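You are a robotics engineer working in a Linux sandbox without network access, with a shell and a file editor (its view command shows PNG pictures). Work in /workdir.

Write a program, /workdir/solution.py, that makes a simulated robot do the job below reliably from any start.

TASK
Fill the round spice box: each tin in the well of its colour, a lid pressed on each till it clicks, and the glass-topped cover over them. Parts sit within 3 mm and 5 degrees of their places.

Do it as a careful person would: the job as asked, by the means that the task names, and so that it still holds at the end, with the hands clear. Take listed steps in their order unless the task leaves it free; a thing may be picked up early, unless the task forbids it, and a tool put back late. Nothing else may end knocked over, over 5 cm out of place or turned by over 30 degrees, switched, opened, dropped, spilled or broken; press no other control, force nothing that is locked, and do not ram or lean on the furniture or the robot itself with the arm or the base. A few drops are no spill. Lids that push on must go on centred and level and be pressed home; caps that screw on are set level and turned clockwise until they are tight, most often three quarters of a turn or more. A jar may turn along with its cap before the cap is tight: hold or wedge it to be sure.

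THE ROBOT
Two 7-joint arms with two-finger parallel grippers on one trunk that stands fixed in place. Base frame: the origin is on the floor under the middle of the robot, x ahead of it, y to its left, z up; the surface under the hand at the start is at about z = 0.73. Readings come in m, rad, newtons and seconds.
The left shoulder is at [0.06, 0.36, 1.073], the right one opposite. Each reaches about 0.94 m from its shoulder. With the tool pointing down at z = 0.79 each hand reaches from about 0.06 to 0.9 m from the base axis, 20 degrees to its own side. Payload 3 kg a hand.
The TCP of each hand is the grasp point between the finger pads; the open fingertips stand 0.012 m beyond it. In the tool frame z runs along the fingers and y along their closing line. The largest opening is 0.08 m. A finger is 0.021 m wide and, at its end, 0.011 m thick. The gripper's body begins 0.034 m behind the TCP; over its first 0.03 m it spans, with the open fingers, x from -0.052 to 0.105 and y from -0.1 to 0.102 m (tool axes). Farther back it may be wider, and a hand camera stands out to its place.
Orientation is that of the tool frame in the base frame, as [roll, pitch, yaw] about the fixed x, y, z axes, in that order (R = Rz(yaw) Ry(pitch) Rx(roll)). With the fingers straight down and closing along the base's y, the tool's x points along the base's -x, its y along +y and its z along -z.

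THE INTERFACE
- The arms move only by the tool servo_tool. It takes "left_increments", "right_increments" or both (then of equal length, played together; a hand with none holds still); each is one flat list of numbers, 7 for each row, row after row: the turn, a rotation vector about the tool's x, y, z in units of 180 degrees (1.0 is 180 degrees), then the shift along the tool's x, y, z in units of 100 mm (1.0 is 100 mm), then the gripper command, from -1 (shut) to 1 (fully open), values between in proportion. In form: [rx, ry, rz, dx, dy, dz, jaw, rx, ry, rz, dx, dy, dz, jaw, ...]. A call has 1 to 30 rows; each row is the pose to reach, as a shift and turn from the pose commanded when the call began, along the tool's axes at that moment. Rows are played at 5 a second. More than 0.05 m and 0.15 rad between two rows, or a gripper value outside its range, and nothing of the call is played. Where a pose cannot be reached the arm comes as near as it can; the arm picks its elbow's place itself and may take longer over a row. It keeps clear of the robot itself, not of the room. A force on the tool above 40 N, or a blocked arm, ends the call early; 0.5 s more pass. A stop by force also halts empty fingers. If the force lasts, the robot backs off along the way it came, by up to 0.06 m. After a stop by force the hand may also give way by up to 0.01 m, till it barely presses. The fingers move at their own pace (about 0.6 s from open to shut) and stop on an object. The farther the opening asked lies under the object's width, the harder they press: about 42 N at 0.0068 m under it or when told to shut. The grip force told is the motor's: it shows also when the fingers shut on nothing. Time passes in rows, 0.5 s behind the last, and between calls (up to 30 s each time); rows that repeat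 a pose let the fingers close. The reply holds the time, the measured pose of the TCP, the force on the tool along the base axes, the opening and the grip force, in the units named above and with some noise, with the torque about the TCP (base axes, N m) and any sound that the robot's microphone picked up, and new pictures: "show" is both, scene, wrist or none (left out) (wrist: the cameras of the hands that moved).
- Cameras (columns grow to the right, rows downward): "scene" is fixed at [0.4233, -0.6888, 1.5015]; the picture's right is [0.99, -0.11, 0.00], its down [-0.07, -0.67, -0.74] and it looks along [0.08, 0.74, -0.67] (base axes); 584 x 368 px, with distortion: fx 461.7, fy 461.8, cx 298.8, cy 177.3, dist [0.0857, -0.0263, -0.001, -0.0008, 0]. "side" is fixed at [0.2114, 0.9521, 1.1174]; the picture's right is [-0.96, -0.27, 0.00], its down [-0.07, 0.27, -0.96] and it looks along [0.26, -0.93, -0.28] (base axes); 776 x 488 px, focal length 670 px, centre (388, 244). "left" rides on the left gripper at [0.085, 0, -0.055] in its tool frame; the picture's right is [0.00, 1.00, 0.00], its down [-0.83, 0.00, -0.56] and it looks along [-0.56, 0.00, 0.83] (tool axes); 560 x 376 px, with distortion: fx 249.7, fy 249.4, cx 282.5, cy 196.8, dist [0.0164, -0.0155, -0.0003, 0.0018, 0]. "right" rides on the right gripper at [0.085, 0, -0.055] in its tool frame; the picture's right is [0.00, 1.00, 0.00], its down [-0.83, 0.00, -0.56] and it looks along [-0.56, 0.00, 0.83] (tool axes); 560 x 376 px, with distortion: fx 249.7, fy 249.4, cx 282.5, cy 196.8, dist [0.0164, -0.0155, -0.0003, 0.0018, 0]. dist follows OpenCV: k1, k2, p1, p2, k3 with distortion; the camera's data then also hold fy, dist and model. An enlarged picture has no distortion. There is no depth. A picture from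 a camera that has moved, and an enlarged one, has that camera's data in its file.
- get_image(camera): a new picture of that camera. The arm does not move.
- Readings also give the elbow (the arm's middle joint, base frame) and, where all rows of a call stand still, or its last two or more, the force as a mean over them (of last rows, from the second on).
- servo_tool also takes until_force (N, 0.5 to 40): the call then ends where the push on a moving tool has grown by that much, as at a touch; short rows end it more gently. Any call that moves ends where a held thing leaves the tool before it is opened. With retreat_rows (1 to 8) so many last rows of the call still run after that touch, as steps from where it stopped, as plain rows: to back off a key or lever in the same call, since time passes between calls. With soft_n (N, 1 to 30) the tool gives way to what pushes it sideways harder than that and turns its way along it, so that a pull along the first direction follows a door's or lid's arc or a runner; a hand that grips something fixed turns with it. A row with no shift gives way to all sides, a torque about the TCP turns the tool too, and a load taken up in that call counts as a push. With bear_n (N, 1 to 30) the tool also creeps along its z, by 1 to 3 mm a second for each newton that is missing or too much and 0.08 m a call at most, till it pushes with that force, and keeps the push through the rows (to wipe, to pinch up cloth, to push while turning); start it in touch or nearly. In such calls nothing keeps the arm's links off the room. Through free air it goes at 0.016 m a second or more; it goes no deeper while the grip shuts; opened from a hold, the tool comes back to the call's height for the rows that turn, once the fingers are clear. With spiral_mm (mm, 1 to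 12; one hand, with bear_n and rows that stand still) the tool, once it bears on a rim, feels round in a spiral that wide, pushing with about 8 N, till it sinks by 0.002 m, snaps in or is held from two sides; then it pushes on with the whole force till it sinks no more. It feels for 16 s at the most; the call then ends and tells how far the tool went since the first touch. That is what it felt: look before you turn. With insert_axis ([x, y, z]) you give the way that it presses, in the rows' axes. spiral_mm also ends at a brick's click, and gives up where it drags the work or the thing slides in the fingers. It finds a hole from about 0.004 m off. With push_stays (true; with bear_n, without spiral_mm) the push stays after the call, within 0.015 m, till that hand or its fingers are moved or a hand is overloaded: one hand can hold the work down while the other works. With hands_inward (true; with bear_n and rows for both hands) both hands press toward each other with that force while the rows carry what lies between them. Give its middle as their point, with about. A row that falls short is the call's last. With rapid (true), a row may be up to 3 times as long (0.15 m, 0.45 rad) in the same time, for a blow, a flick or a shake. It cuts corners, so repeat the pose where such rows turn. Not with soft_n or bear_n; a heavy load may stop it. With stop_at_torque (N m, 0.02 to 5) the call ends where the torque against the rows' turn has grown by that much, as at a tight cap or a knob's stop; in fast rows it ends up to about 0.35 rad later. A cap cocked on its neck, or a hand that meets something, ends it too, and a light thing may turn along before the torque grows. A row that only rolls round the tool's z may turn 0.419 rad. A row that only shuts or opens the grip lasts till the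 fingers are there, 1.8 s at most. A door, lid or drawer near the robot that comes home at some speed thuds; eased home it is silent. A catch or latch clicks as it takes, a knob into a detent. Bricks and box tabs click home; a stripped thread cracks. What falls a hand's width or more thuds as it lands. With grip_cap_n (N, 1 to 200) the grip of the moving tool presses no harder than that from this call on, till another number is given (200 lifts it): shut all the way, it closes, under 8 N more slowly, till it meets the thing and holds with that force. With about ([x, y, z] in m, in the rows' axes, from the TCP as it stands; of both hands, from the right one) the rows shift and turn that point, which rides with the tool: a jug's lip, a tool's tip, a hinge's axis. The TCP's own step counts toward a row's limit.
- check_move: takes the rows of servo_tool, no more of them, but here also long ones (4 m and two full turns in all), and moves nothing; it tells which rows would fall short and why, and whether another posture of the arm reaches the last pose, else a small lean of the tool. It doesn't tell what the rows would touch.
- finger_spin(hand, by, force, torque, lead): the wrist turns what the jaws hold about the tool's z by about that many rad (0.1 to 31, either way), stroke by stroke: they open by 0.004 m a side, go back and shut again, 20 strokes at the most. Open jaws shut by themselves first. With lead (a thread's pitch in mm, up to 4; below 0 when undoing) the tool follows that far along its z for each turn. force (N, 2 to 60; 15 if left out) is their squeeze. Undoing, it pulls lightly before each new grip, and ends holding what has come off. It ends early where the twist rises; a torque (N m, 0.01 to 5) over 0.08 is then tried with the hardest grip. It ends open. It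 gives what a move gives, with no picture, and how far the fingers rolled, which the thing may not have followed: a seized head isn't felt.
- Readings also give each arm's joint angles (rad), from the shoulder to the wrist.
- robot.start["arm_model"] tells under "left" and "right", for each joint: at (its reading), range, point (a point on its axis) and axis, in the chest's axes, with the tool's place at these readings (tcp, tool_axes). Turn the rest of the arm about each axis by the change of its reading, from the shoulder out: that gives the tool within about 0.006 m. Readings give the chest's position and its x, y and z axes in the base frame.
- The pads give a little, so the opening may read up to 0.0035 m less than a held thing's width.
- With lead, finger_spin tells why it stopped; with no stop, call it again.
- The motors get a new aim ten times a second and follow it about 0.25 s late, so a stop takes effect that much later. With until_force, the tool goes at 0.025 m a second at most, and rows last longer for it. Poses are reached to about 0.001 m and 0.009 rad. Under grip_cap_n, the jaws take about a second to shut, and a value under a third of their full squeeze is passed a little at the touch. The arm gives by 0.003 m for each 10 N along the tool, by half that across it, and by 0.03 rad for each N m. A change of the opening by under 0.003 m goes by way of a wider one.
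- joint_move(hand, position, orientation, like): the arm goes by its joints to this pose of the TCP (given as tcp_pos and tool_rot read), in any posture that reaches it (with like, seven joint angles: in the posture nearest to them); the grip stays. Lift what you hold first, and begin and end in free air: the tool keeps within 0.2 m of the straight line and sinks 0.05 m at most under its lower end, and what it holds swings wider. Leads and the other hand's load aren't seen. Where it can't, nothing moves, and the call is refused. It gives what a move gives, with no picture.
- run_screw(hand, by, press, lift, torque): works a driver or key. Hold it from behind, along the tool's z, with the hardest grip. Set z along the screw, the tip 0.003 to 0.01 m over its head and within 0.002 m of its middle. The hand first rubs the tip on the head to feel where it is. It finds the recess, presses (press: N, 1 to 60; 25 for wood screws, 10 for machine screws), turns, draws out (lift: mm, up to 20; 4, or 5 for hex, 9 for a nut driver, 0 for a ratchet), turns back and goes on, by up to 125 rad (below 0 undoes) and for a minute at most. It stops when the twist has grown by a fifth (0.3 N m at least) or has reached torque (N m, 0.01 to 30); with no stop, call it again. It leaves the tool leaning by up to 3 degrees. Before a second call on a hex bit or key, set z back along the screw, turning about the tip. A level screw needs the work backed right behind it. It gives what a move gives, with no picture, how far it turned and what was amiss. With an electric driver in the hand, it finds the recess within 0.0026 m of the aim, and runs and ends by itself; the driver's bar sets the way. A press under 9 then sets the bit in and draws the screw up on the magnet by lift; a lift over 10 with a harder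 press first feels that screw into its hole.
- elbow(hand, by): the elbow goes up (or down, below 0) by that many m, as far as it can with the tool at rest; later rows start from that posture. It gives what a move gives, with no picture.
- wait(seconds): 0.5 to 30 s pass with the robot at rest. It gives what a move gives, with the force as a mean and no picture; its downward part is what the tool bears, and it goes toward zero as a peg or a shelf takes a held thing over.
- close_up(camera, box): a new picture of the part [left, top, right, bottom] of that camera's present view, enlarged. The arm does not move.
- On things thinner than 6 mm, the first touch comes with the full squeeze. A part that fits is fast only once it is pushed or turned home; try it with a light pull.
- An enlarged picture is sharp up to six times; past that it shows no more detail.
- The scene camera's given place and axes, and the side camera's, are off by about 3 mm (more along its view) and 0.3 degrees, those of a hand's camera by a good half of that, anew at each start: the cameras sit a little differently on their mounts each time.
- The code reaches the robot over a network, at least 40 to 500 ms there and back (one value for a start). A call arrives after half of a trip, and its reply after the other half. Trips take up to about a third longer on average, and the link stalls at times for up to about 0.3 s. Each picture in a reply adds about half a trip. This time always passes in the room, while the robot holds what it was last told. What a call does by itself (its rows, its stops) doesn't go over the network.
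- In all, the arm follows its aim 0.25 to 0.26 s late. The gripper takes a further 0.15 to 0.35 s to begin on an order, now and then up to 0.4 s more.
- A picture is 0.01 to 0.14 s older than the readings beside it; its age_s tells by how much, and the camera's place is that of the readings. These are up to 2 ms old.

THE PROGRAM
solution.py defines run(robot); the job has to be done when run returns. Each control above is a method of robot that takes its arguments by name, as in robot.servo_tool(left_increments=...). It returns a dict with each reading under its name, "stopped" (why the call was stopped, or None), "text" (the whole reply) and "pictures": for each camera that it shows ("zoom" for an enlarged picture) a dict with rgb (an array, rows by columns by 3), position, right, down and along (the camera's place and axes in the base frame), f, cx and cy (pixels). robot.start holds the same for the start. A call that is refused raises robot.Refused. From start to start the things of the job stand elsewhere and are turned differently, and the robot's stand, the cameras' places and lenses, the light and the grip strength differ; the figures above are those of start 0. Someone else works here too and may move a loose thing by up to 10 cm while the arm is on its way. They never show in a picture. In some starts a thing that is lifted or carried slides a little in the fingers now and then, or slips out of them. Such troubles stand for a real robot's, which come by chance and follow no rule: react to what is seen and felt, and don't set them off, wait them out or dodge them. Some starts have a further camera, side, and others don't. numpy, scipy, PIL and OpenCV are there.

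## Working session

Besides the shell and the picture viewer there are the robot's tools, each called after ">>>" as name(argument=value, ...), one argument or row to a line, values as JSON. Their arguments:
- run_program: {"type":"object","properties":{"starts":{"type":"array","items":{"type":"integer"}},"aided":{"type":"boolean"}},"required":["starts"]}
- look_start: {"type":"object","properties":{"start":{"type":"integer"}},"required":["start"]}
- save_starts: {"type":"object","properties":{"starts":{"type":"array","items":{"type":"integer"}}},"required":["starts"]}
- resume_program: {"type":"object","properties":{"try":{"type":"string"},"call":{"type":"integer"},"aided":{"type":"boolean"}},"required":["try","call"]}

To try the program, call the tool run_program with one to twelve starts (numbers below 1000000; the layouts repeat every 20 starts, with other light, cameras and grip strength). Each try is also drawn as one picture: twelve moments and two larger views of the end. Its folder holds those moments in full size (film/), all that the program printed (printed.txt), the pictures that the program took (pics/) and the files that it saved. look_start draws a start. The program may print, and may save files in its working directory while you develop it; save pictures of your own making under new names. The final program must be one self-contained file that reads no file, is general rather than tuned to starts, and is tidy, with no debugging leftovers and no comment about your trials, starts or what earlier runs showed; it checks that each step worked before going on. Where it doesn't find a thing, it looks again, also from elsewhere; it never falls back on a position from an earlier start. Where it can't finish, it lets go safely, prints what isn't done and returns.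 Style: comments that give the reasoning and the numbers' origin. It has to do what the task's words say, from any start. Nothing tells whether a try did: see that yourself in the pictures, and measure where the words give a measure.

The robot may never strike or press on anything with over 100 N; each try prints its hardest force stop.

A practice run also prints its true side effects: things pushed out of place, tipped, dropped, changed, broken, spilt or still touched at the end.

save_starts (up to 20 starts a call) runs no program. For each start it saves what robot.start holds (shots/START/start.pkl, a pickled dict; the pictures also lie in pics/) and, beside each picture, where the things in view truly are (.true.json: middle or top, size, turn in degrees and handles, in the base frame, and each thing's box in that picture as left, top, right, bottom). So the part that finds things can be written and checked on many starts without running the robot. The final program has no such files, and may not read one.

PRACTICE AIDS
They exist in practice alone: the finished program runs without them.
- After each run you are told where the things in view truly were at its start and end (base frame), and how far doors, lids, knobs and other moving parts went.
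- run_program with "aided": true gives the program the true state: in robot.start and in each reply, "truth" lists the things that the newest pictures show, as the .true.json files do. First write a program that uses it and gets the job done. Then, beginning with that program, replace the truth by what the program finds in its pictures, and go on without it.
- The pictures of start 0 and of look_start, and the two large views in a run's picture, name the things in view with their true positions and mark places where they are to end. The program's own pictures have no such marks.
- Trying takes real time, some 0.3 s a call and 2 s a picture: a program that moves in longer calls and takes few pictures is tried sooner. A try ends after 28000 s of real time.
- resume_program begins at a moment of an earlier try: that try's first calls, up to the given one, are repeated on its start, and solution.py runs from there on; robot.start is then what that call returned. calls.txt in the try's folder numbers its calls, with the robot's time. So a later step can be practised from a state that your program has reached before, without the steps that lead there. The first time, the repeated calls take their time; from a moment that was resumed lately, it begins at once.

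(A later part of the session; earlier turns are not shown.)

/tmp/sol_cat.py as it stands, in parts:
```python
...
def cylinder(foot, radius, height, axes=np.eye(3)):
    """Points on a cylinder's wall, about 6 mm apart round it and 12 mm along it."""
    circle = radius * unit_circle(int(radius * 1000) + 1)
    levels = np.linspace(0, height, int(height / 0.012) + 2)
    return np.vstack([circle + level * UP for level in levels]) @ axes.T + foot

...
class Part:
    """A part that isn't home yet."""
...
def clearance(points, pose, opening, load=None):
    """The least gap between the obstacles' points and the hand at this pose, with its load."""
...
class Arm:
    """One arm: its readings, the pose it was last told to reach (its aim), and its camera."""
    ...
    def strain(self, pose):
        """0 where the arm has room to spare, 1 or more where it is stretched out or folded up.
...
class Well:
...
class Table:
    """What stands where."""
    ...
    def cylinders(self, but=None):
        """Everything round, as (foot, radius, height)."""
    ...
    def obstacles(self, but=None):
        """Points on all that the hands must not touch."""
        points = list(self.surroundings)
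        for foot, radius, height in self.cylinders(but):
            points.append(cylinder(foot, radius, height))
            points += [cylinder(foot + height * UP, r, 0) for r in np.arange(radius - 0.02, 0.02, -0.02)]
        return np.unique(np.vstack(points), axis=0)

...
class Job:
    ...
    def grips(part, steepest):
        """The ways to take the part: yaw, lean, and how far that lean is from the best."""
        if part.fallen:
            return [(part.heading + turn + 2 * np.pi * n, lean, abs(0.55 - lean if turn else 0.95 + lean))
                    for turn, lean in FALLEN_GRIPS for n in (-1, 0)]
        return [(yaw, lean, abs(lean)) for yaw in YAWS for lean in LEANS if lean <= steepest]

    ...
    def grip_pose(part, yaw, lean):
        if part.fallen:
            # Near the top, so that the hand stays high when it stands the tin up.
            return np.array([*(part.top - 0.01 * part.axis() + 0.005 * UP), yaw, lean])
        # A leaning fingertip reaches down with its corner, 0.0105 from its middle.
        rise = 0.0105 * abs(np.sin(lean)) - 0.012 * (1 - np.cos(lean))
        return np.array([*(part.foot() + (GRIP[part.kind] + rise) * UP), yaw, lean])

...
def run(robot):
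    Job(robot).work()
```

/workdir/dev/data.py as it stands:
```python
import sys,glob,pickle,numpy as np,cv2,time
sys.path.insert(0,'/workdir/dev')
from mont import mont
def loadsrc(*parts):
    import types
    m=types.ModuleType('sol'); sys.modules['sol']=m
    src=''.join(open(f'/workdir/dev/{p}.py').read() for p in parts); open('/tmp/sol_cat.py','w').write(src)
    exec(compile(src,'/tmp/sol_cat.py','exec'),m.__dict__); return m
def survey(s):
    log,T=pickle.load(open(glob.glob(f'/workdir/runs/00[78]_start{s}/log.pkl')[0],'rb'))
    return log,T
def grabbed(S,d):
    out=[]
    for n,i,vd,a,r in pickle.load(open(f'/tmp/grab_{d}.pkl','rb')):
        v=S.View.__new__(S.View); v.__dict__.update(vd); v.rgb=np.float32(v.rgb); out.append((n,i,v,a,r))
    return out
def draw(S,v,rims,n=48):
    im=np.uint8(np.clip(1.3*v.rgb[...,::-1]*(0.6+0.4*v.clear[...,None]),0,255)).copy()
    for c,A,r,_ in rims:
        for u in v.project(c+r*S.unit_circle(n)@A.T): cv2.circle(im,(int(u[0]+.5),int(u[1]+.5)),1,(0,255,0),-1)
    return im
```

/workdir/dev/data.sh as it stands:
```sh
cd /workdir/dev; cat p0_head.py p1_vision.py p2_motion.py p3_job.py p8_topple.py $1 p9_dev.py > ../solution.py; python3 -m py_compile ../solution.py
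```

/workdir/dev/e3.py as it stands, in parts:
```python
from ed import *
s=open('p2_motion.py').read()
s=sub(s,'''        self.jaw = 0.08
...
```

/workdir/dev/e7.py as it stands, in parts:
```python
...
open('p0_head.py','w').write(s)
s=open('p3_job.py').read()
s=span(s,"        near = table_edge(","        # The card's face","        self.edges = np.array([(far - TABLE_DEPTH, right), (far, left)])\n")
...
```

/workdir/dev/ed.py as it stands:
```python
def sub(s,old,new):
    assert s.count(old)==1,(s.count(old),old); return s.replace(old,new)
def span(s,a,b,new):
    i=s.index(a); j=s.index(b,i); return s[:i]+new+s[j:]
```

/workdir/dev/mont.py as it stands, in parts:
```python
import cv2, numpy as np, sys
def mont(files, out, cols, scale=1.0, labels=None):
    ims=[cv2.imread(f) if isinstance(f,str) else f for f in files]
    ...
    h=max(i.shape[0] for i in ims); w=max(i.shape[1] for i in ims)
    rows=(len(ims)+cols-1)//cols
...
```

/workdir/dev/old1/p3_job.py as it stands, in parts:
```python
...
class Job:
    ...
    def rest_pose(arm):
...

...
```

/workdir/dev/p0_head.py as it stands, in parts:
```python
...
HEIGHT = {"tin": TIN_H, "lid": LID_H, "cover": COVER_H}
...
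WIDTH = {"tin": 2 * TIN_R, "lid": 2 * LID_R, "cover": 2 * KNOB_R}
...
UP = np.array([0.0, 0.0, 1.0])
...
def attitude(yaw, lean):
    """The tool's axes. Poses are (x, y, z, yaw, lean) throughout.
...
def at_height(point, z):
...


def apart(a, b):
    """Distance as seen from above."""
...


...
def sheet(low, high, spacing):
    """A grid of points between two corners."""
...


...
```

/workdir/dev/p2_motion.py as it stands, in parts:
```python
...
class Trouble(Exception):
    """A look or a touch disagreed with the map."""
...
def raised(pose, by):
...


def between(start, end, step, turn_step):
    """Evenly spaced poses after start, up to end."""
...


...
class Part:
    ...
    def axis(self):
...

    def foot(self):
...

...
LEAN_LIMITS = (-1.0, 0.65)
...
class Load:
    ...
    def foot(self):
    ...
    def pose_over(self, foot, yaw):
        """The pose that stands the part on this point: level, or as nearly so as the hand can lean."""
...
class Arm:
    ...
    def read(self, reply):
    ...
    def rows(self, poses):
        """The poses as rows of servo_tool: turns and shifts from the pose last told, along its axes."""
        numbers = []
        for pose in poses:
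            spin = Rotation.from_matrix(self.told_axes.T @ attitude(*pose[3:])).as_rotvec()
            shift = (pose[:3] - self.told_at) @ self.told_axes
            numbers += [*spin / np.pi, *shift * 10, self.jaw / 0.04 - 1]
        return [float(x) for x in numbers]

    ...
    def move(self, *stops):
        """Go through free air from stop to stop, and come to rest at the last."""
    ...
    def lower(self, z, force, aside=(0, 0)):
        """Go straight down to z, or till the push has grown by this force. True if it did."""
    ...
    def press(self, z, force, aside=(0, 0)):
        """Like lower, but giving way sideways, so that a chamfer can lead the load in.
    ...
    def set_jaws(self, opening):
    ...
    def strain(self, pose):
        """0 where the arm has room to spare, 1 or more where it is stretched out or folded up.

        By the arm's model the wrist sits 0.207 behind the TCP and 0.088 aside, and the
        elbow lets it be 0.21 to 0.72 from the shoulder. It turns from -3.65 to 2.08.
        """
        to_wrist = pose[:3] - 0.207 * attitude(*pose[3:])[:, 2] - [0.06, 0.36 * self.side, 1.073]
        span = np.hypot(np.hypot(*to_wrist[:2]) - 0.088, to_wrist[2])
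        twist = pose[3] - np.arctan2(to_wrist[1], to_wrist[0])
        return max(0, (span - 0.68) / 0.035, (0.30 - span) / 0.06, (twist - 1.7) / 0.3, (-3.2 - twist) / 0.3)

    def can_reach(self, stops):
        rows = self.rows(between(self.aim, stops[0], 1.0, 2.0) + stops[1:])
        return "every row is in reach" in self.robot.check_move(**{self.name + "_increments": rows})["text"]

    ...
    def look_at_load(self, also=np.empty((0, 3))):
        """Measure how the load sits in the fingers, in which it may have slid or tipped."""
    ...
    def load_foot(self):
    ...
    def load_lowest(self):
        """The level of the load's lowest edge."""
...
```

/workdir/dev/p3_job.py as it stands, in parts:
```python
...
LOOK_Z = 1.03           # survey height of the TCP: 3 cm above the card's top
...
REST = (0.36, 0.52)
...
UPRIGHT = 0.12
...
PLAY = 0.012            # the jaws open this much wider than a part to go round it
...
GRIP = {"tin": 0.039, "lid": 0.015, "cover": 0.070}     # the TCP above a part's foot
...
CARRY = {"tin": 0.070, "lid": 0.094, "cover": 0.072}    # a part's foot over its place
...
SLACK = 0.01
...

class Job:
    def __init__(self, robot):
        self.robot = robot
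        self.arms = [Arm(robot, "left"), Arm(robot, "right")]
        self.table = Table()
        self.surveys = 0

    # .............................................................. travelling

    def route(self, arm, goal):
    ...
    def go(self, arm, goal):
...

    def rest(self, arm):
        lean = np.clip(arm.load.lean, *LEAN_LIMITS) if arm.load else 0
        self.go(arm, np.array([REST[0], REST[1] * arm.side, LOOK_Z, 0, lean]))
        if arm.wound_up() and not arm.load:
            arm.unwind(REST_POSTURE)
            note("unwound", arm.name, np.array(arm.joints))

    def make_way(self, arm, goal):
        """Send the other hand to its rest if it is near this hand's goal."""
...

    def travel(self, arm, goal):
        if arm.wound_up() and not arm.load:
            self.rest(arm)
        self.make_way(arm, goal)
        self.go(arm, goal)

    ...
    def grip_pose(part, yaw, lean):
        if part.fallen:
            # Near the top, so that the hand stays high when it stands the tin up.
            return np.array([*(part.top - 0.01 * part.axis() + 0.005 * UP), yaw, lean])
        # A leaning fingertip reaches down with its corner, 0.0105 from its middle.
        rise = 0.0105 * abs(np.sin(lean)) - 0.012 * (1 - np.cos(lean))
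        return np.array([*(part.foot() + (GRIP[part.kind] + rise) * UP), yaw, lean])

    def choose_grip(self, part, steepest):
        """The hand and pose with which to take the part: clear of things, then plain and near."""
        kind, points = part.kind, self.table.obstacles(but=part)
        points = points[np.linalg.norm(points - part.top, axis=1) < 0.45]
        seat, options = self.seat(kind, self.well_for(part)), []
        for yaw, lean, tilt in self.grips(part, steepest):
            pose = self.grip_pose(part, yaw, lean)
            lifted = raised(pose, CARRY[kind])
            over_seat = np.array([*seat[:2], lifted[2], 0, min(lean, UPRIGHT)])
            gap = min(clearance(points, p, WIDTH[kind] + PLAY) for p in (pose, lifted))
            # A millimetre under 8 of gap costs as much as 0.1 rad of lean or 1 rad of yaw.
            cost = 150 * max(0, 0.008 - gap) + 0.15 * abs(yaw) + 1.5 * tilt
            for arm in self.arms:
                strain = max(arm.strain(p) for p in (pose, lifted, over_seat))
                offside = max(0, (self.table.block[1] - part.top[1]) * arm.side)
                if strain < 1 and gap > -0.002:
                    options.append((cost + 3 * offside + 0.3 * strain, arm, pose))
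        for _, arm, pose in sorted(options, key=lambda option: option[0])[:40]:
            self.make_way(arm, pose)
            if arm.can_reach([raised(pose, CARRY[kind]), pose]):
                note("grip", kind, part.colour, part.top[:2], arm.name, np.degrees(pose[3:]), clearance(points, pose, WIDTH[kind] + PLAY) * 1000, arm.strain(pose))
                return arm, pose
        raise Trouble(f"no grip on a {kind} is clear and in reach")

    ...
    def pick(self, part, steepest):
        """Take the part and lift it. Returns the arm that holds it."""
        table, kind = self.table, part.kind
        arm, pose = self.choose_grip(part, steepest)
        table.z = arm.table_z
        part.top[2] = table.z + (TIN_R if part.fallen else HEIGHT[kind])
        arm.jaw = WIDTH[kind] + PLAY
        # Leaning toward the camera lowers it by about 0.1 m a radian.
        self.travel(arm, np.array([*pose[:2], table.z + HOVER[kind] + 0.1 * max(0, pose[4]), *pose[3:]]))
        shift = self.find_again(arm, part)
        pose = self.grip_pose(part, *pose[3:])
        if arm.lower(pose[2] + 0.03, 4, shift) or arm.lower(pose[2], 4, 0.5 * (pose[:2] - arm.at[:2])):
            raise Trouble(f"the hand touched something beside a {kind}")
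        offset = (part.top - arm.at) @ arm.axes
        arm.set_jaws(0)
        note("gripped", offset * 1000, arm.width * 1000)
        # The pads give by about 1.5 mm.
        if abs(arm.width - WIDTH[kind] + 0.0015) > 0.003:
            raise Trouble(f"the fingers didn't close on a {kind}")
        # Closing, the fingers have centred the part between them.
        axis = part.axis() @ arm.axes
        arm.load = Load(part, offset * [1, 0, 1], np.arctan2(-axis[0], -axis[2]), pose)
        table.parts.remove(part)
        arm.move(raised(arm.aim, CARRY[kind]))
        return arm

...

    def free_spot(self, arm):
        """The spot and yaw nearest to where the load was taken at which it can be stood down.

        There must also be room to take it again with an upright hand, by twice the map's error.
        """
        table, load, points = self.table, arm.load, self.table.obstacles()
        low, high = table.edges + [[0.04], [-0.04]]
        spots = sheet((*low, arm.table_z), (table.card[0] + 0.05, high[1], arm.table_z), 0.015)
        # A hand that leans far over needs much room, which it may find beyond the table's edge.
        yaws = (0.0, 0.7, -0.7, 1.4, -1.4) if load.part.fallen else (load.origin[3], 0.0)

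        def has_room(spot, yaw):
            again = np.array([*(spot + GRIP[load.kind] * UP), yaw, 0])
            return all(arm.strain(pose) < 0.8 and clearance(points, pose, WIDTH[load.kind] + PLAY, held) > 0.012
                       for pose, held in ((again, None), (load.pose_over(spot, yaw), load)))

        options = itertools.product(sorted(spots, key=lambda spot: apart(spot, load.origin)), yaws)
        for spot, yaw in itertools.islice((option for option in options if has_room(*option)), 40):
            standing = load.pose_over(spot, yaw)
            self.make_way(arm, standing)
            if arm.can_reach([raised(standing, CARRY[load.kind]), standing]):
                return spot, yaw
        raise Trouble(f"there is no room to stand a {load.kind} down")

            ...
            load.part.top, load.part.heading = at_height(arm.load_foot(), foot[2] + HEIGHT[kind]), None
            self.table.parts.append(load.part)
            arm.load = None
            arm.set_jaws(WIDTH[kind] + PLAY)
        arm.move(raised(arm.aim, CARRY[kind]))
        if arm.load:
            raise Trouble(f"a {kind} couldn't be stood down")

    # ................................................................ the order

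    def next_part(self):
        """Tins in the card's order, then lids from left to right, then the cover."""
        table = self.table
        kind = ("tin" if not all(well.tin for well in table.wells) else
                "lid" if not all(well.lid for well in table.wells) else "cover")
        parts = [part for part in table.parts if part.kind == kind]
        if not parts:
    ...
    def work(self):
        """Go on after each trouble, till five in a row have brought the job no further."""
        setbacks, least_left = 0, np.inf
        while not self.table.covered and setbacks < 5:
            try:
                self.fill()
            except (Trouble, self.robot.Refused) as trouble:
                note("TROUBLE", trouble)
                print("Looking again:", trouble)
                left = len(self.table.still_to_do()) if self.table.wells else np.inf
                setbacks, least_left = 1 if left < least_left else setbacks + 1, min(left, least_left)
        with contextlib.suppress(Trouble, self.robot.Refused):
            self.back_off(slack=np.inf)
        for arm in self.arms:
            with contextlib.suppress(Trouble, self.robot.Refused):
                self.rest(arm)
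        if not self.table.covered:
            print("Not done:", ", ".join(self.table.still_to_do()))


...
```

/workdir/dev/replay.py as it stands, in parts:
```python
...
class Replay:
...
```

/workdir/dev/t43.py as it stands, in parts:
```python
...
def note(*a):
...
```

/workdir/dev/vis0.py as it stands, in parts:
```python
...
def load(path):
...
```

```bash
cd /workdir && cat dev/replay.py; cat dev/t45.py; cat dev/t44.py | head -50
```

```text
from data import *
def loadlog(d):
    L=pickle.load(open(glob.glob(f'/workdir/runs/{d}*/log.pkl')[0],'rb'))
    return L
def full(r):
    r=dict(r); r['pictures']={k:dict(p,rgb=cv2.imdecode(p['rgb'],1)) for k,p in r['pictures'].items()}; return r
class End(Exception): pass
class Replay:
    replaying=True
    class Refused(Exception): pass
    def __init__(s,d,stop=10**9):
        s.L=loadlog(d); s.i=0; s.start=full(s.L[0][2]); s.stop=stop
    def __getattr__(s,n):
        def call(**kw):
            s.i+=1
            if s.i>=len(s.L) or s.i>s.stop: raise End('end')
            if s.L[s.i][0]!=n: raise End(f'diverged at {s.i}: {n} vs {s.L[s.i][0]}')
            return full(s.L[s.i][2])
        return call
from replay import *
S=loadsrc('p0_head','p1_vision','p2_motion','p3_job'); S.note=lambda *a:None
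T=S.Table(); T.block=np.array([0.502,0.04,np.radians(3+30)]); T.wells=[S.Well('x',True) for _ in range(7)]
pose=np.array([0.6519,0.0001,0.7648,np.radians(-130),0.548])
for name,pts in dict(block=S.cylinder(np.array([0.502,0.04,0.73]),0.106,0.03),lid1=S.cylinder(np.array([0.658,0.034,0.73]),0.0255,0.012),lid2=S.cylinder(np.array([0.673,-0.062,0.73]),0.0255,0.012),lid3=S.cylinder(np.array([0.661,0.109,0.73]),0.0255,0.012),yellow=S.cylinder(np.array([0.562,0.009,0.742]),0.023,0.044),blue=S.cylinder(np.array([0.558,0.078,0.742]),0.023,0.044)).items():
    print(name,round(S.clearance(pts,pose,0.058)*1000,1))
# edges, old hue against new, on every logged first survey
from replay import *
import re
S=loadsrc('p0_head','p1_vision','p2_motion','p3_job'); S.note=lambda *a:None
for f in sorted(glob.glob('/workdir/runs/0[12]*/notes.txt')):
    d=f.split('/')[-2]
    if int(d[:3])<16: continue
    N=open(f).read().split('\n'); E=[(i,l) for i,l in enumerate(N) if ' edges ' in l]
    if not E: continue
    if '[' not in N[E[0][0]-1]: continue
    i,l=E[0]; n=int(l.split()[1][1:]); card=np.array([float(x) for x in re.search(r'\[(.*)\]',N[i-1])[1].split()])/1000
    L=loadlog(d); V=[S.View(full(r)['pictures'][kw['camera']],np.zeros(6),0.08) for nm,kw,r in [x for x in L[:n+1] if x[0]=='get_image'][-10:]]
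    T=S.Table(); T.card=card; V=[v.without([T.card_body()]) for v in V]; T.map_surroundings(V)
    e=(T.edges-card[:2])*1000; old=[float(x) for x in l.split()[3:]]
    print(d,int(d.split('t')[-1])%20,'near',round(e[0,0]),'depth',round(e[1,0]-e[0,0]),'diff',np.round([e[1,0]-old[0],e[1,1]-old[1],e[0,1]-old[2]]).tolist())
```

```bash
cd /workdir && cat dev/data.py | head -40; mkdir -p dev/old7 && cp dev/p[0-3]_*.py dev/old7/ && cat > dev/t47.py <<'E'
# replay a topple practice try up to a call, and keep the map
from replay import *
import sys,types
S=loadsrc('p0_head','p1_vision','p2_motion','p3_job','p8_topple','p8_full'); S.note=lambda *a:None
d,stop=sys.argv[1],int(sys.argv[2])
R=Replay(d,stop); J=[]
init=S.Job.__init__
def keep(s,r): init(s,r); J.append(s)
S.Job.__init__=keep
try: S.run(R)
except End as e: print(e,R.i)
j=J[0]; T=j.table
pickle.dump(dict(z=T.z,block=T.block,card=T.card,surroundings=T.surroundings,edges=T.edges,wells=[vars(w) for w in T.wells],parts=[vars(p) for p in T.parts],aims=[a.aim for a in j.arms]),open(f'/workdir/dev/map_{d}.pkl','wb'))
E
cd dev && time python3 t47.py 030_start25 211
```

```text
import sys,glob,pickle,numpy as np,cv2,time
sys.path.insert(0,'/workdir/dev')
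from mont import mont
def loadsrc(*parts):
    import types
    m=types.ModuleType('sol'); sys.modules['sol']=m
    src=''.join(open(f'/workdir/dev/{p}.py').read() for p in parts); open('/tmp/sol_cat.py','w').write(src)
    exec(compile(src,'/tmp/sol_cat.py','exec'),m.__dict__); return m
def survey(s):
    log,T=pickle.load(open(glob.glob(f'/workdir/runs/00[78]_start{s}/log.pkl')[0],'rb'))
    return log,T
def grabbed(S,d):
    out=[]
    for n,i,vd,a,r in pickle.load(open(f'/tmp/grab_{d}.pkl','rb')):
        v=S.View.__new__(S.View); v.__dict__.update(vd); v.rgb=np.float32(v.rgb); out.append((n,i,v,a,r))
    return out
def draw(S,v,rims,n=48):
    im=np.uint8(np.clip(1.3*v.rgb[...,::-1]*(0.6+0.4*v.clear[...,None]),0,255)).copy()
    for c,A,r,_ in rims:
        for u in v.project(c+r*S.unit_circle(n)@A.T): cv2.circle(im,(int(u[0]+.5),int(u[1]+.5)),1,(0,255,0),-1)
    return im
end 212
real	0m35.561s
user	0m34.098s
sys	0m3.129s
```

```bash
cd /workdir/dev && cat > t48.py <<'E'
from data import *
S=loadsrc('p0_head','p1_vision','p2_motion','p3_job'); S.note=lambda *a:None
def loadmap(d):
    m=pickle.load(open(f'/workdir/dev/map_{d}.pkl','rb')); T=S.Table()
    for k in 'z block card surroundings edges'.split(): setattr(T,k,m[k])
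    T.wells=[S.Well(**w) for w in m['wells']]; T.parts=[S.Part(**p) for p in m['parts']]; return T
if __name__=='__main__':
    T=loadmap(sys.argv[1])
    for part in T.parts:
        if part.fallen:
            print(part.top,np.degrees(part.heading))
            for yaw,lean,tilt in S.Job.grips(part,0.65):
                pose=S.Job.grip_pose(part,yaw,lean)
                g=[S.clearance(p,pose,0.058) for p in [T.surroundings[0]]+[S.cylinder(*c) for c in T.cylinders(part)]]
                st=[]
                for n,sd in (('left',1),('right',-1)):
                    a=S.Arm.__new__(S.Arm); a.side=sd; st.append(round(float(a.strain(pose)),2))
                print(round(np.degrees(yaw)),lean,'gap',round(S.clearance(T.obstacles(part),pose,0.058)*1000,1),'card',round(g[0]*1000,1),'other',round(min(g[1:])*1000,1),st)
E
python3 t48.py 030_start25
```

```text
[0.65671276 0.00671012 0.75322838] 50.0
-130 0.55 gap 1.0 card 2.0 other 1.0 [0.0, 1.13]
230 0.55 gap 1.0 card 2.0 other 1.0 [9.04, 5.75]
-130 0.4 gap 1.5 card 8.7 other 1.5 [0.0, 0.31]
230 0.4 gap 1.5 card 8.7 other 1.5 [9.17, 5.78]
-130 0.2 gap 3.3 card 16.0 other 3.3 [0.0, 0.0]
230 0.2 gap 3.3 card 16.0 other 3.3 [9.35, 5.83]
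-130 0.0 gap 4.1 card 23.1 other 4.1 [0.0, 0.0]
230 0.0 gap 4.1 card 23.1 other 4.1 [9.54, 5.89]
-310 -0.8 gap -6.3 card -6.3 other 1.2 [6.22, 9.38]
50 -0.8 gap -6.3 card -6.3 other 1.2 [0.0, 2.41]
-310 -0.6 gap 0.9 card 3.1 other 0.9 [6.08, 9.35]
50 -0.6 gap 0.9 card 3.1 other 0.9 [0.0, 1.4]
-310 -0.4 gap 1.5 card 8.7 other 1.5 [5.91, 9.3]
50 -0.4 gap 1.5 card 8.7 other 1.5 [0.0, 0.31]
```

```bash
cd /workdir && grep -nE "TROUBLE|grip|stand|stood|TOPP|fallen" runs/030_start24/notes.txt | cut -c1-160 | sed -n 1,70p; python3 - <<'E'
import pickle
log=pickle.load(open('runs/030_start24/log.pkl','rb'))
k=0
for i,(n,kw,r) in enumerate(log):
    if n=='check_move' and 'every row' not in r['text']:
        k+=1
        if k<4 or k%10==0: print(i,len(list(kw.values())[0])//7,r['text'][:600])
E
python3 - <<'E'
import pickle,glob
s=pickle.load(open(sorted(glob.glob('/workdir/shots/*/start.pkl'))[0],'rb'))
print([j['range'] for j in s['arm_model']['left']['joints']] if 'joints' in s['arm_model']['left'] else s['arm_model']['left'])
E
```

```text
10:83 #47 grip tin green [0.514 0.132] left [-30.00 31.51] 9.79 0
11:83 #48 grip tin green [0.514 0.132] left [-30.00 31.51] 9.79 0
14:107 #53 gripped [0.82 -0.71 -1.34] 44.40
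15:123 #60 TOPPLED green [522.26 86.31] 37.16
16:123 #61 grip tin black [0.449 0.233] left [-90.00 31.51] 4.08 0
17:123 #62 grip tin black [0.449 0.233] left [-90.00 31.51] 4.08 0
21:142 #69 gripped [-0.28 0.38 -0.42] 44.20
22:158 #76 TOPPLED black [426.38 204.46] -44.03
32:203 #102 fallen 0.70 [530.76 91.05] 40.00
33:203 #102 fallen 0.77 [434.76 196.50] -45.00
34:203 #103 grip tin blue [0.654 0.252] left [0.000 0.000] 30.36 0
37:228 #108 gripped [-0.32 0.74 -6.21] 44.10
45:254 #121 grip tin yellow [0.279 0.222] right [0.000 0.000] 33.37 0
48:266 #126 gripped [-0.10 1.48 -5.15] 44.20
56:289 #138 grip tin red [0.570 0.228] left [0.000 0.000] 27.98 0
59:300 #143 gripped [-0.33 0.73 -5.31] 44.30
67:319 #154 grip tin purple [0.370 0.231] left [0.000 0.000] 11.24 0.56
70:330 #159 gripped [0.12 0.44 -6.41] 44.80
78:348 #170 grip tin white [0.373 0.143] left [0.000 0.000] 19.54 0
81:358 #175 gripped [1.02 -0.81 -5.21] 44.50
89:375 #186 grip tin green [0.548 0.105] left [-140.00 31.51] 5.74 0
90:381 #188 fallen 0.81 [531.24 91.05] 40.00
92:388 #190 TROUBLE the hand touched something beside a tin
101:436 #215 fallen 0.67 [530.86 91.05] 40.00
102:436 #215 fallen 0.72 [433.64 195.50] -45.00
103:436 #216 grip tin green [0.548 0.105] left [-140.00 31.51] 5.78 0
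104:454 #218 fallen 0.76 [531.33 92.05] 37.00
106:464 #221 gripped [11.28 -0.99 -0.68] 45.20
107:465 #262 TROUBLE there is no room to stand a tin down
115:526 #325 fallen 0.75 [434.55 196.00] -45.00
116:526 #326 stand down [537.40 194.17] 40.11
117:551 #329   stood True [-0.48 -0.88 3.85]
118:553 #332 grip tin green [0.537 0.193] left [0.000 0.000] 32.76 0
122:577 #339 gripped [-0.86 0.74 -5.10] 44.70
130:597 #351 grip tin black [0.450 0.180] left [-45.00 -45.84] 6.46 0
131:600 #353 fallen 0.86 [433.12 195.52] -45.00
133:608 #356 gripped [-9.88 0.84 -4.02] 44.50
134:609 #358 stand down [434.89 194.17] 0.00
135:622 #361   stood True [0.56 0.23 4.19]
136:625 #364 grip tin black [0.435 0.194] left [0.000 0.000] 33.81 0
140:644 #371 gripped [-1.57 -0.16 -4.71] 44.70
143:649 #374 TROUBLE the place for a tin is no longer where it was
144:651 #376 stand down [434.89 194.17] 0.00
145:661 #379   stood True [0.57 0.75 0.09]
152:700 #404 grip tin black [0.436 0.194] left [0.000 0.000] 34.01 0
155:720 #409 gripped [-0.03 -0.49 -6.11] 44.50
223 3 left hand would fall short: row 2, 3 (row 2: joint 2, 7 at its end (1 is at the shoulder); short by 0.013 m and 1.204 rad; another posture of the arm reaches the last pose)
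224 4 left hand would fall short: row 3, 4 (row 3: joint 2, 7 at its end (1 is at the shoulder); short by 0.005 m and 0.559 rad; another posture of the arm reaches the last pose)
225 3 left hand would fall short: row 2, 3 (row 2: joint 2, 7 at its end (1 is at the shoulder); short by 0.014 m and 1.222 rad; another posture of the arm reaches the last pose)
232 4 left hand would fall short: row 3, 4 (row 3: joint 2, 7 at its end (1 is at the shoulder); short by 0.006 m and 0.593 rad; another posture of the arm reaches the last pose)
242 4 left hand would fall short: row 3, 4 (row 3: joint 2, 7 at its end (1 is at the shoulder); short by 0.007 m and 0.593 rad; another posture of the arm reaches the last pose)
252 4 left hand would fall short: row 3, 4 (row 3: joint 2, 7 at its end (1 is at the shoulder); short by 0.007 m and 0.646 rad; another posture of the arm reaches the last pose)
262 3 left hand would fall short: row 2, 3 (row 2: joint 2, 7 at its end (1 is at the shoulder); short by 0.02 m and 1.239 rad; another posture of the arm reaches the last pose)
273 4 left hand would fall short: row 3, 4 (row 3: joint 2, 7 at its end (1 is at the shoulder); short by 0.006 m and 0.593 rad; another posture of the arm reaches the last pose)
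283 4 left hand would fall short: row 3, 4 (row 3: joint 2, 7 at its end (1 is at the shoulder); short by 0.007 m and 0.593 rad; another posture of the arm reaches the last pose)
293 4 left hand would fall short: row 3, 4 (row 3: joint 2, 7 at its end (1 is at the shoulder); short by 0.007 m and 0.646 rad; another posture of the arm reaches the last pose)
303 3 left hand would fall short: row 2, 3 (row 2: joint 2, 7 at its end (1 is at the shoulder); short by 0.02 m and 1.222 rad; another posture of the arm reaches the last pose)
{'at': [-0.02094, -0.18431, 0.02356, 2.51956, 0.00593, 0.80652, -0.00192], 'range': [[-2.86234, 2.86234], [-1.72788, 1.72788], [-2.86234, 2.86234], [0.10472, 3.03687], [-2.86234, 2.86234], [-0.57596, 3.12414], [-3.64774, 2.07694]], 'point': [[0.06, 0.36, 0.0], [0.06, 0.36, 0.0], [0.0021, 0.3588, 0.3106], [0.0832, 0.3585, 0.3258], [0.4175, 0.3587, 0.1196], [0.4175, 0.3587, 0.1196], [0.5054, 0.3588, 0.0126]], 'axis': [[0.0, 0.0, -1.0], [-0.0209, 0.9998, 0.0], [0.1833, 0.0038, -0.9831], [0.0023, 1.0, 0.0043], [-0.7218, -0.0014, 0.6921], [-0.0019, 1.0, 0.0], [0.0001, 0.0, 1.0]], 'slides': [False, False, False, False, False, False, False], 'tcp': [0.5054, 0.3588, -0.0874], 'tool_axes': [[-1.0, 0.0001, 0.0001], [0.0001, 1.0, 0.0], [-0.0001, 0.0, -1.0]]}
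```

```bash
cd /workdir/dev && python3 - <<'E'
from ed import *
s=open('p2_motion.py').read()
s=sub(s,'''        numbers = []
        for pose in poses:
            spin = Rotation.from_matrix(self.told_axes.T @ attitude(*pose[3:])).as_rotvec()
''','''        numbers, spin = [], np.zeros(3)
        for pose in poses:
            last, spin = spin, Rotation.from_matrix(self.told_axes.T @ attitude(*pose[3:])).as_rotvec()
            # Past half a turn the vector would jump to the other side, and the wrist with it.
            if spin @ last < -1:
                spin *= 1 - 2 * np.pi / np.linalg.norm(spin)
''')
s=sub(s,'''        rows = self.rows(between(self.aim, stops[0], 1.0, 2.0) + stops[1:])
''','''        rows = self.rows([p for a, b in zip([self.aim] + stops, stops) for p in between(a, b, 1.0, 0.6)])
''')
s=sub(s,'''        return max(0, (span - 0.68) / 0.035, (0.30 - span) / 0.06, (twist - 1.7) / 0.3, (-3.2 - twist) / 0.3)
''','''        return max(0, (span - 0.68) / 0.035, (0.30 - span) / 0.06,
                   (twist - 1.7) / 0.3, (-3.2 - twist) / 0.3)
''')
open('p2_motion.py','w').write(s)

s=open('p3_job.py').read()
s=sub(s,'''        self.surveys = 0

''','''        self.surveys = 0
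        self.bumps = []         # grips on the way to which a hand touched something

''')
s=sub(s,'''    def rest(self, arm):
        lean = np.clip(arm.load.lean, *LEAN_LIMITS) if arm.load else 0
        self.go(arm, np.array([REST[0], REST[1] * arm.side, LOOK_Z, 0, lean]))
''','''    def rest(self, arm):
        self.go(arm, rest_pose(arm, np.clip(arm.load.lean, *LEAN_LIMITS) if arm.load else 0))
''')
s=sub(s,'''class Job:
''','''def rest_pose(arm, lean):
    return np.array([REST[0], REST[1] * arm.side, LOOK_Z, 0, lean])


class Job:
''')
s=sub(s,'''    def travel(self, arm, goal):
''','''    def in_reach(self, arm, pose, lift):
        """True if the hand can come down to the pose from this far above it, and get away again."""
        self.make_way(arm, pose)
        stops = [raised(pose, lift), pose]
        # Leaning in line with the forearm may turn the wrist over; it then can't come upright.
        if pose[4] > UPRIGHT:
            stops += [stops[0], rest_pose(arm, 0)]
        return arm.can_reach(stops)

    def travel(self, arm, goal):
''')
s=span(s,'''        if part.fallen:
            # Near the top, so''','''    def choose_grip''','''        # A leaning fingertip reaches down with its corner, 0.0105 from its middle.
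        rise = 0.0105 * abs(np.sin(lean)) - 0.012 * (1 - np.cos(lean))
        if part.fallen:
            # Near the top, so that the hand stays high when it stands the tin up, and
            # with the fingertips 4 mm above any lid.
            return np.array([*(part.top - 0.01 * part.axis() + (0.005 + rise) * UP), yaw, lean])
        return np.array([*(part.foot() + (GRIP[part.kind] + rise) * UP), yaw, lean])

''')
s=sub(s,'''            # A millimetre under 8 of gap costs as much as 0.1 rad of lean or 1 rad of yaw.
            cost = 150 * max(0, 0.008 - gap) + 0.15 * abs(yaw) + 1.5 * tilt
''','''            # Each time that a like grip has touched something, its gap is taken for 4 mm less.
            doubt = 0.004 * sum(apart(pose, bump) < 0.02 and np.linalg.norm((pose - bump)[3:]) < 0.18
                                for bump in self.bumps)
            # A millimetre under 8 of gap costs as much as 0.1 rad of lean or 1 rad of yaw.
            cost = 150 * (max(0, 0.008 - gap) + doubt) + 0.15 * abs(yaw) + 1.5 * tilt
''')
s=sub(s,'''            self.make_way(arm, pose)
            if arm.can_reach([raised(pose, CARRY[kind]), pose]):
''','''            if self.in_reach(arm, pose, CARRY[kind]):
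''')
s=sub(s,'''            raise Trouble(f"the hand touched something beside a {kind}")
''','''            self.bumps.append(pose)
            raise Trouble(f"the hand touched something beside a {kind}")
''')
s=span(s,'''    def free_spot(self, arm):''','''    # ................................................................ the order''','''    def standing_pose(self, arm):
        """The pose that stands the load on the free spot nearest to where it was taken.

        There must also be room to take it again with an upright hand, by twice the map's
        error. If there is no such spot, the load goes back to where it came from.
        """
        table, load, points = self.table, arm.load, self.table.obstacles()
        low, high = table.edges + [[0.04], [-0.04]]
        spots = sheet((*low, arm.table_z), (table.card[0] + 0.05, high[1], arm.table_z), 0.015)
        # A hand that leans far over needs much room, which it may find beyond the table's edge.
        yaws = (0.0, 0.7, -0.7, 1.4, -1.4) if load.part.fallen else (load.origin[3], 0.0)

        def has_room(pose, held=None):
            return arm.strain(pose) < 0.8 and clearance(points, pose, WIDTH[load.kind] + PLAY, held) > 0.012

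        poses = (load.pose_over(spot, yaw)
                 for spot in sorted(spots, key=lambda spot: apart(spot, load.origin)) for yaw in yaws
                 if has_room(np.array([*(spot + GRIP[load.kind] * UP), yaw, 0]))
                 and has_room(load.pose_over(spot, yaw), load))
        return next((pose for pose in itertools.islice(poses, 40)
                     if self.in_reach(arm, pose, CARRY[load.kind])), load.origin)

    def stand_down(self, arm, slack=SLACK):
        """Stand the load on the table, to take it afresh or to have the hand free to look round."""
        load, kind, standing = arm.load, arm.load.kind, self.standing_pose(arm)
        note("stand down", standing[:2] * 1000, np.degrees(standing[3:]), standing is load.origin)
        self.travel(arm, raised(standing, CARRY[kind]))
        touched = arm.lower(standing[2] + 0.015, 4) or arm.press(standing[2] - 0.01, 4)
        note("  stood", touched, (arm.load_lowest() - arm.table_z) * 1000)
        if touched and arm.load_lowest() > arm.table_z + slack:
            arm.look_at_load()
        if touched and arm.load_lowest() < arm.table_z + slack:
            load.part.top, load.part.heading = at_height(arm.load_foot(), arm.table_z + HEIGHT[kind]), None
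            self.table.parts.append(load.part)
            arm.load = None
            arm.set_jaws(WIDTH[kind] + PLAY)
        arm.move(raised(arm.aim, CARRY[kind]))
        if arm.load:
            raise Trouble(f"a {kind} couldn't be stood down")

''')
open('p3_job.py','w').write(s)
E
grep -vE '^\s*note\(' p0_head.py p1_vision.py p2_motion.py p3_job.py -h | awk 'length>110{print length": "$0}'; grep -n "free_spot\|can_reach" p*.py; diff <(sed -n '/def free_spot/,/def next_part/p' final_v3.py) /dev/null | head -60
```

```text
p2_motion.py:229:    def can_reach(self, stops):
p3_job.py:275:        return arm.can_reach(stops)
p8_topple.py:32:        if arm.strain(pose) < 0.7 and 0.005 < gap < near and clearance(points, raised(pose, 0.07), 0.058, load) > 0.005 and arm.can_reach([raised(pose, 0.07), pose]): break
1,35d0
<     def free_spot(self, arm):
<         """The spot and yaw nearest to where the load was taken at which it can be stood down.
< 
<         There must also be room to take it again with an upright hand, by twice the map's error.
<         """
<         load, points = arm.load, self.table.obstacles()
<         spots = sorted(self.table.spots, key=lambda spot: apart(spot, load.origin))
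<         for spot, yaw in itertools.product(spots, (load.origin[3], 0.0)):
<             poses = load.pose_over(spot, yaw), np.array([*(spot + GRIP[load.kind] * UP), yaw, 0])
<             if all(arm.strain(pose) < 0.8 and clearance(points, pose, WIDTH[load.kind] + PLAY, held) > 0.012
<                    for pose, held in zip(poses, (load, None))):
<                 return at_height(spot, arm.table_z), yaw
<         raise Trouble(f"there is no room to stand a {load.kind} down")
< 
<     def stand_down(self, arm, slack=SLACK):
<         """Stand the load on the table, to take it afresh or to have the hand free to look round."""
<         load, kind = arm.load, arm.load.kind
<         foot, yaw = self.free_spot(arm)
<         standing = load.pose_over(foot, yaw)
<         self.travel(arm, raised(standing, CARRY[kind]))
<         touched = arm.lower(standing[2] + 0.015, 4) or arm.press(standing[2] - 0.01, 4)
<         if touched and arm.load_foot()[2] > foot[2] + slack:
<             arm.look_at_load()
<         if touched and arm.load_foot()[2] < foot[2] + slack:
<             load.part.top = at_height(arm.load_foot(), foot[2] + HEIGHT[kind])
<             self.table.parts.append(load.part)
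<             arm.load = None
<             arm.set_jaws(WIDTH[kind] + PLAY)
<         arm.move(raised(arm.aim, CARRY[kind]))
<         if arm.load:
<             raise Trouble(f"a {kind} couldn't be stood down")
< 
<     # ................................................................ the order
< 
<     def next_part(self):
```

```bash
cd /workdir && cat > dev/t49.py <<'E'
import glob,pickle,re,numpy as np,os
seen=set()
for f in sorted(glob.glob('runs/*/notes.txt')):
    N=open(f).read().split('\n'); d=f.split('/')[1]
    ev=[l for l in N if 'slipped' in l]
    if not ev or not os.path.exists(f.replace('notes.txt','log.pkl')): continue
    L=pickle.load(open(f.replace('notes.txt','log.pkl'),'rb'))
    for l in ev:
        n=int(l.split()[1][1:]); h='left' if 'left hand' in l else 'right'
        b=[x for x in N[:N.index(l)] if re.search(r'block \d\.\d\d \[',x)]
        blk=np.array([float(v) for v in re.search(r'\[(.*?)\]',b[-1])[1].split()])[:2]/1000 if b else np.zeros(2)
        p=np.array(L[n][2][h+'_tcp_pos']); 
        prev=[np.array(r[h+'_tcp_pos']) for nm,kw,r in L[:n] if h+'_tcp_pos' in r][-1]
        print(d,l.split()[4],'from block %.0f'%(np.linalg.norm(p[:2]-blk)*1000),'h %.0f'%((p[2]-0.73)*1000),'| call began at %.0f h %.0f'%(np.linalg.norm(prev[:2]-blk)*1000,(prev[2]-0.73)*1000),(L[n][2].get('stopped') or '')[:70])
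E
python3 dev/t49.py; grep -l "slipped" runs/*/printed.txt | wc -l; ls -d runs/*/ | wc -l
```

```text
011_start43 tin from block 264 h 110 | call began at 265 h 38 stopped in row 5 (left hand): the held thing left the tool; the comman
011_start43 tin from block 271 h 109 | call began at 271 h 38 stopped in row 5 (left hand): the held thing left the tool; the comman
011_start59 tin from block 270 h 109 | call began at 271 h 39 stopped in row 5 (left hand): the held thing left the tool; the comman
016_start68 tin from block 281 h 109 | call began at 281 h 38 stopped in row 5 (left hand): the held thing left the tool; the comman
016_start72 tin from block 190 h 108 | call began at 191 h 38 stopped in row 5 (left hand): the held thing left the tool; the comman
018_start92 tin from block 375 h 112 | call began at 375 h 41 stopped in row 5 (left hand): the held thing left the tool; the comman
018_start92 tin from block 338 h 107 | call began at 339 h 38 stopped in row 5 (left hand): the held thing left the tool; the comman
018_start99 tin from block 271 h 108 | call began at 270 h 38 stopped in row 5 (left hand): the held thing left the tool; the comman
019_start101 tin from block 254 h 108 | call began at 255 h 38 stopped in row 5 (left hand): the held thing left the tool; the comman
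022_start129 cover from block 254 h 143 | call began at 255 h 70 
024_start141 cover from block 278 h 154 | call began at 277 h 80 stopped in row 5 (right hand): the held thing left the tool; the comma
024_start142 cover from block 236 h 141 | call began at 238 h 82 stopped in row 4 (right hand): the held thing left the tool; the comma
20
118
```

```bash
cd /workdir; for f in runs/02[0-7]*/printed.txt; do c=$(grep -c "Looking again" $f); [ $c -gt 0 ] && echo "$f: $(grep -h 'Looking again\|Not ' $f | sed 's/Looking again: //' | tr '\n' ';' | cut -c1-300)"; done
```

```text
runs/020_start120/printed.txt: the lid slipped out of the left hand;the cover slipped out of the right hand;
runs/020_start125/printed.txt: the tin slipped out of the left hand;
runs/020_start126/printed.txt: a tin is no longer where it was seen;
runs/020_start127/printed.txt: the tin slipped out of the left hand;
runs/020_start128/printed.txt: the block is no longer where it was;
runs/020_start129/printed.txt: the hand touched something beside a lid;
runs/022_start129/printed.txt: the cover slipped out of the right hand;
runs/023_start132/printed.txt: the tin slipped out of the left hand;
runs/023_start135/printed.txt: the tin slipped out of the left hand;the tin slipped out of the left hand;
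runs/023_start136/printed.txt: the tin slipped out of the left hand;a tin has tipped in the fingers;a cover is no longer where it was seen;
runs/023_start139/printed.txt: the tin slipped out of the left hand;the tin slipped out of the left hand;a cover doesn't go home;a cover couldn't be stood down;the cover slipped out of the right hand;Not seen: cover, lid, lid;Not seen: cover, lid, lid;Not seen: cover, lid, lid, tin, tin;no tin is in sight;Not seen: cover, lid, li
runs/024_start141/printed.txt: a tin doesn't go home;the cover slipped out of the right hand;
runs/024_start142/printed.txt: a tin doesn't go home;a tin is no longer where it was seen;a lid has tipped in the fingers;the cover slipped out of the right hand;
runs/025_start160/printed.txt: a tin is no longer where it was seen;the yellow tin is no longer where it was;Not seen: tin;Not seen: tin;Not seen: tin;a lid couldn't be stood down;Not seen: tin;Not seen: tin;Not seen: lid, tin;a lid couldn't be stood down;Not seen: tin;Not seen: tin;Not seen: tin;a lid couldn't be stood down;Not 
runs/025_start161/printed.txt: the tin slipped out of the left hand;the tin slipped out of the left hand;
runs/025_start162/printed.txt: the tin slipped out of the left hand;
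runs/025_start163/printed.txt: a cover is no longer where it was seen;
runs/025_start166/printed.txt: the lid slipped out of the left hand;the fingers didn't close on a lid;
runs/025_start167/printed.txt: the hand touched something beside a lid;
runs/025_start169/printed.txt: a tin is no longer where it was seen;
runs/026_start144/printed.txt: a tin is no longer where it was seen;
runs/027_start170/printed.txt: the tin slipped out of the left hand;
runs/027_start173/printed.txt: the tin slipped out of the left hand;Not seen: tin;Not seen: tin;Not seen: tin;no tin is in sight;no grip on a tin is clear and in reach;no grip on a tin is clear and in reach;Not seen: tin;Not seen: tin;Not seen: tin;no tin is in sight;Not seen: tin;Not seen: tin;Not seen: tin;no tin is in sight;No
runs/027_start174/printed.txt: the tin slipped out of the left hand;the tin slipped out of the left hand;the tin slipped out of the left hand;the tin slipped out of the left hand;the lid slipped out of the left hand;the hand touched something beside a lid;
runs/027_start175/printed.txt: the lid slipped out of the left hand;a lid has tipped in the fingers;
runs/027_start176/printed.txt: the tin slipped out of the left hand;
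runs/027_start177/printed.txt: a cover is no longer where it was seen;
```

```bash
cd /workdir && sh dev/data.sh p8_full.py
```

```text
(no output)
```

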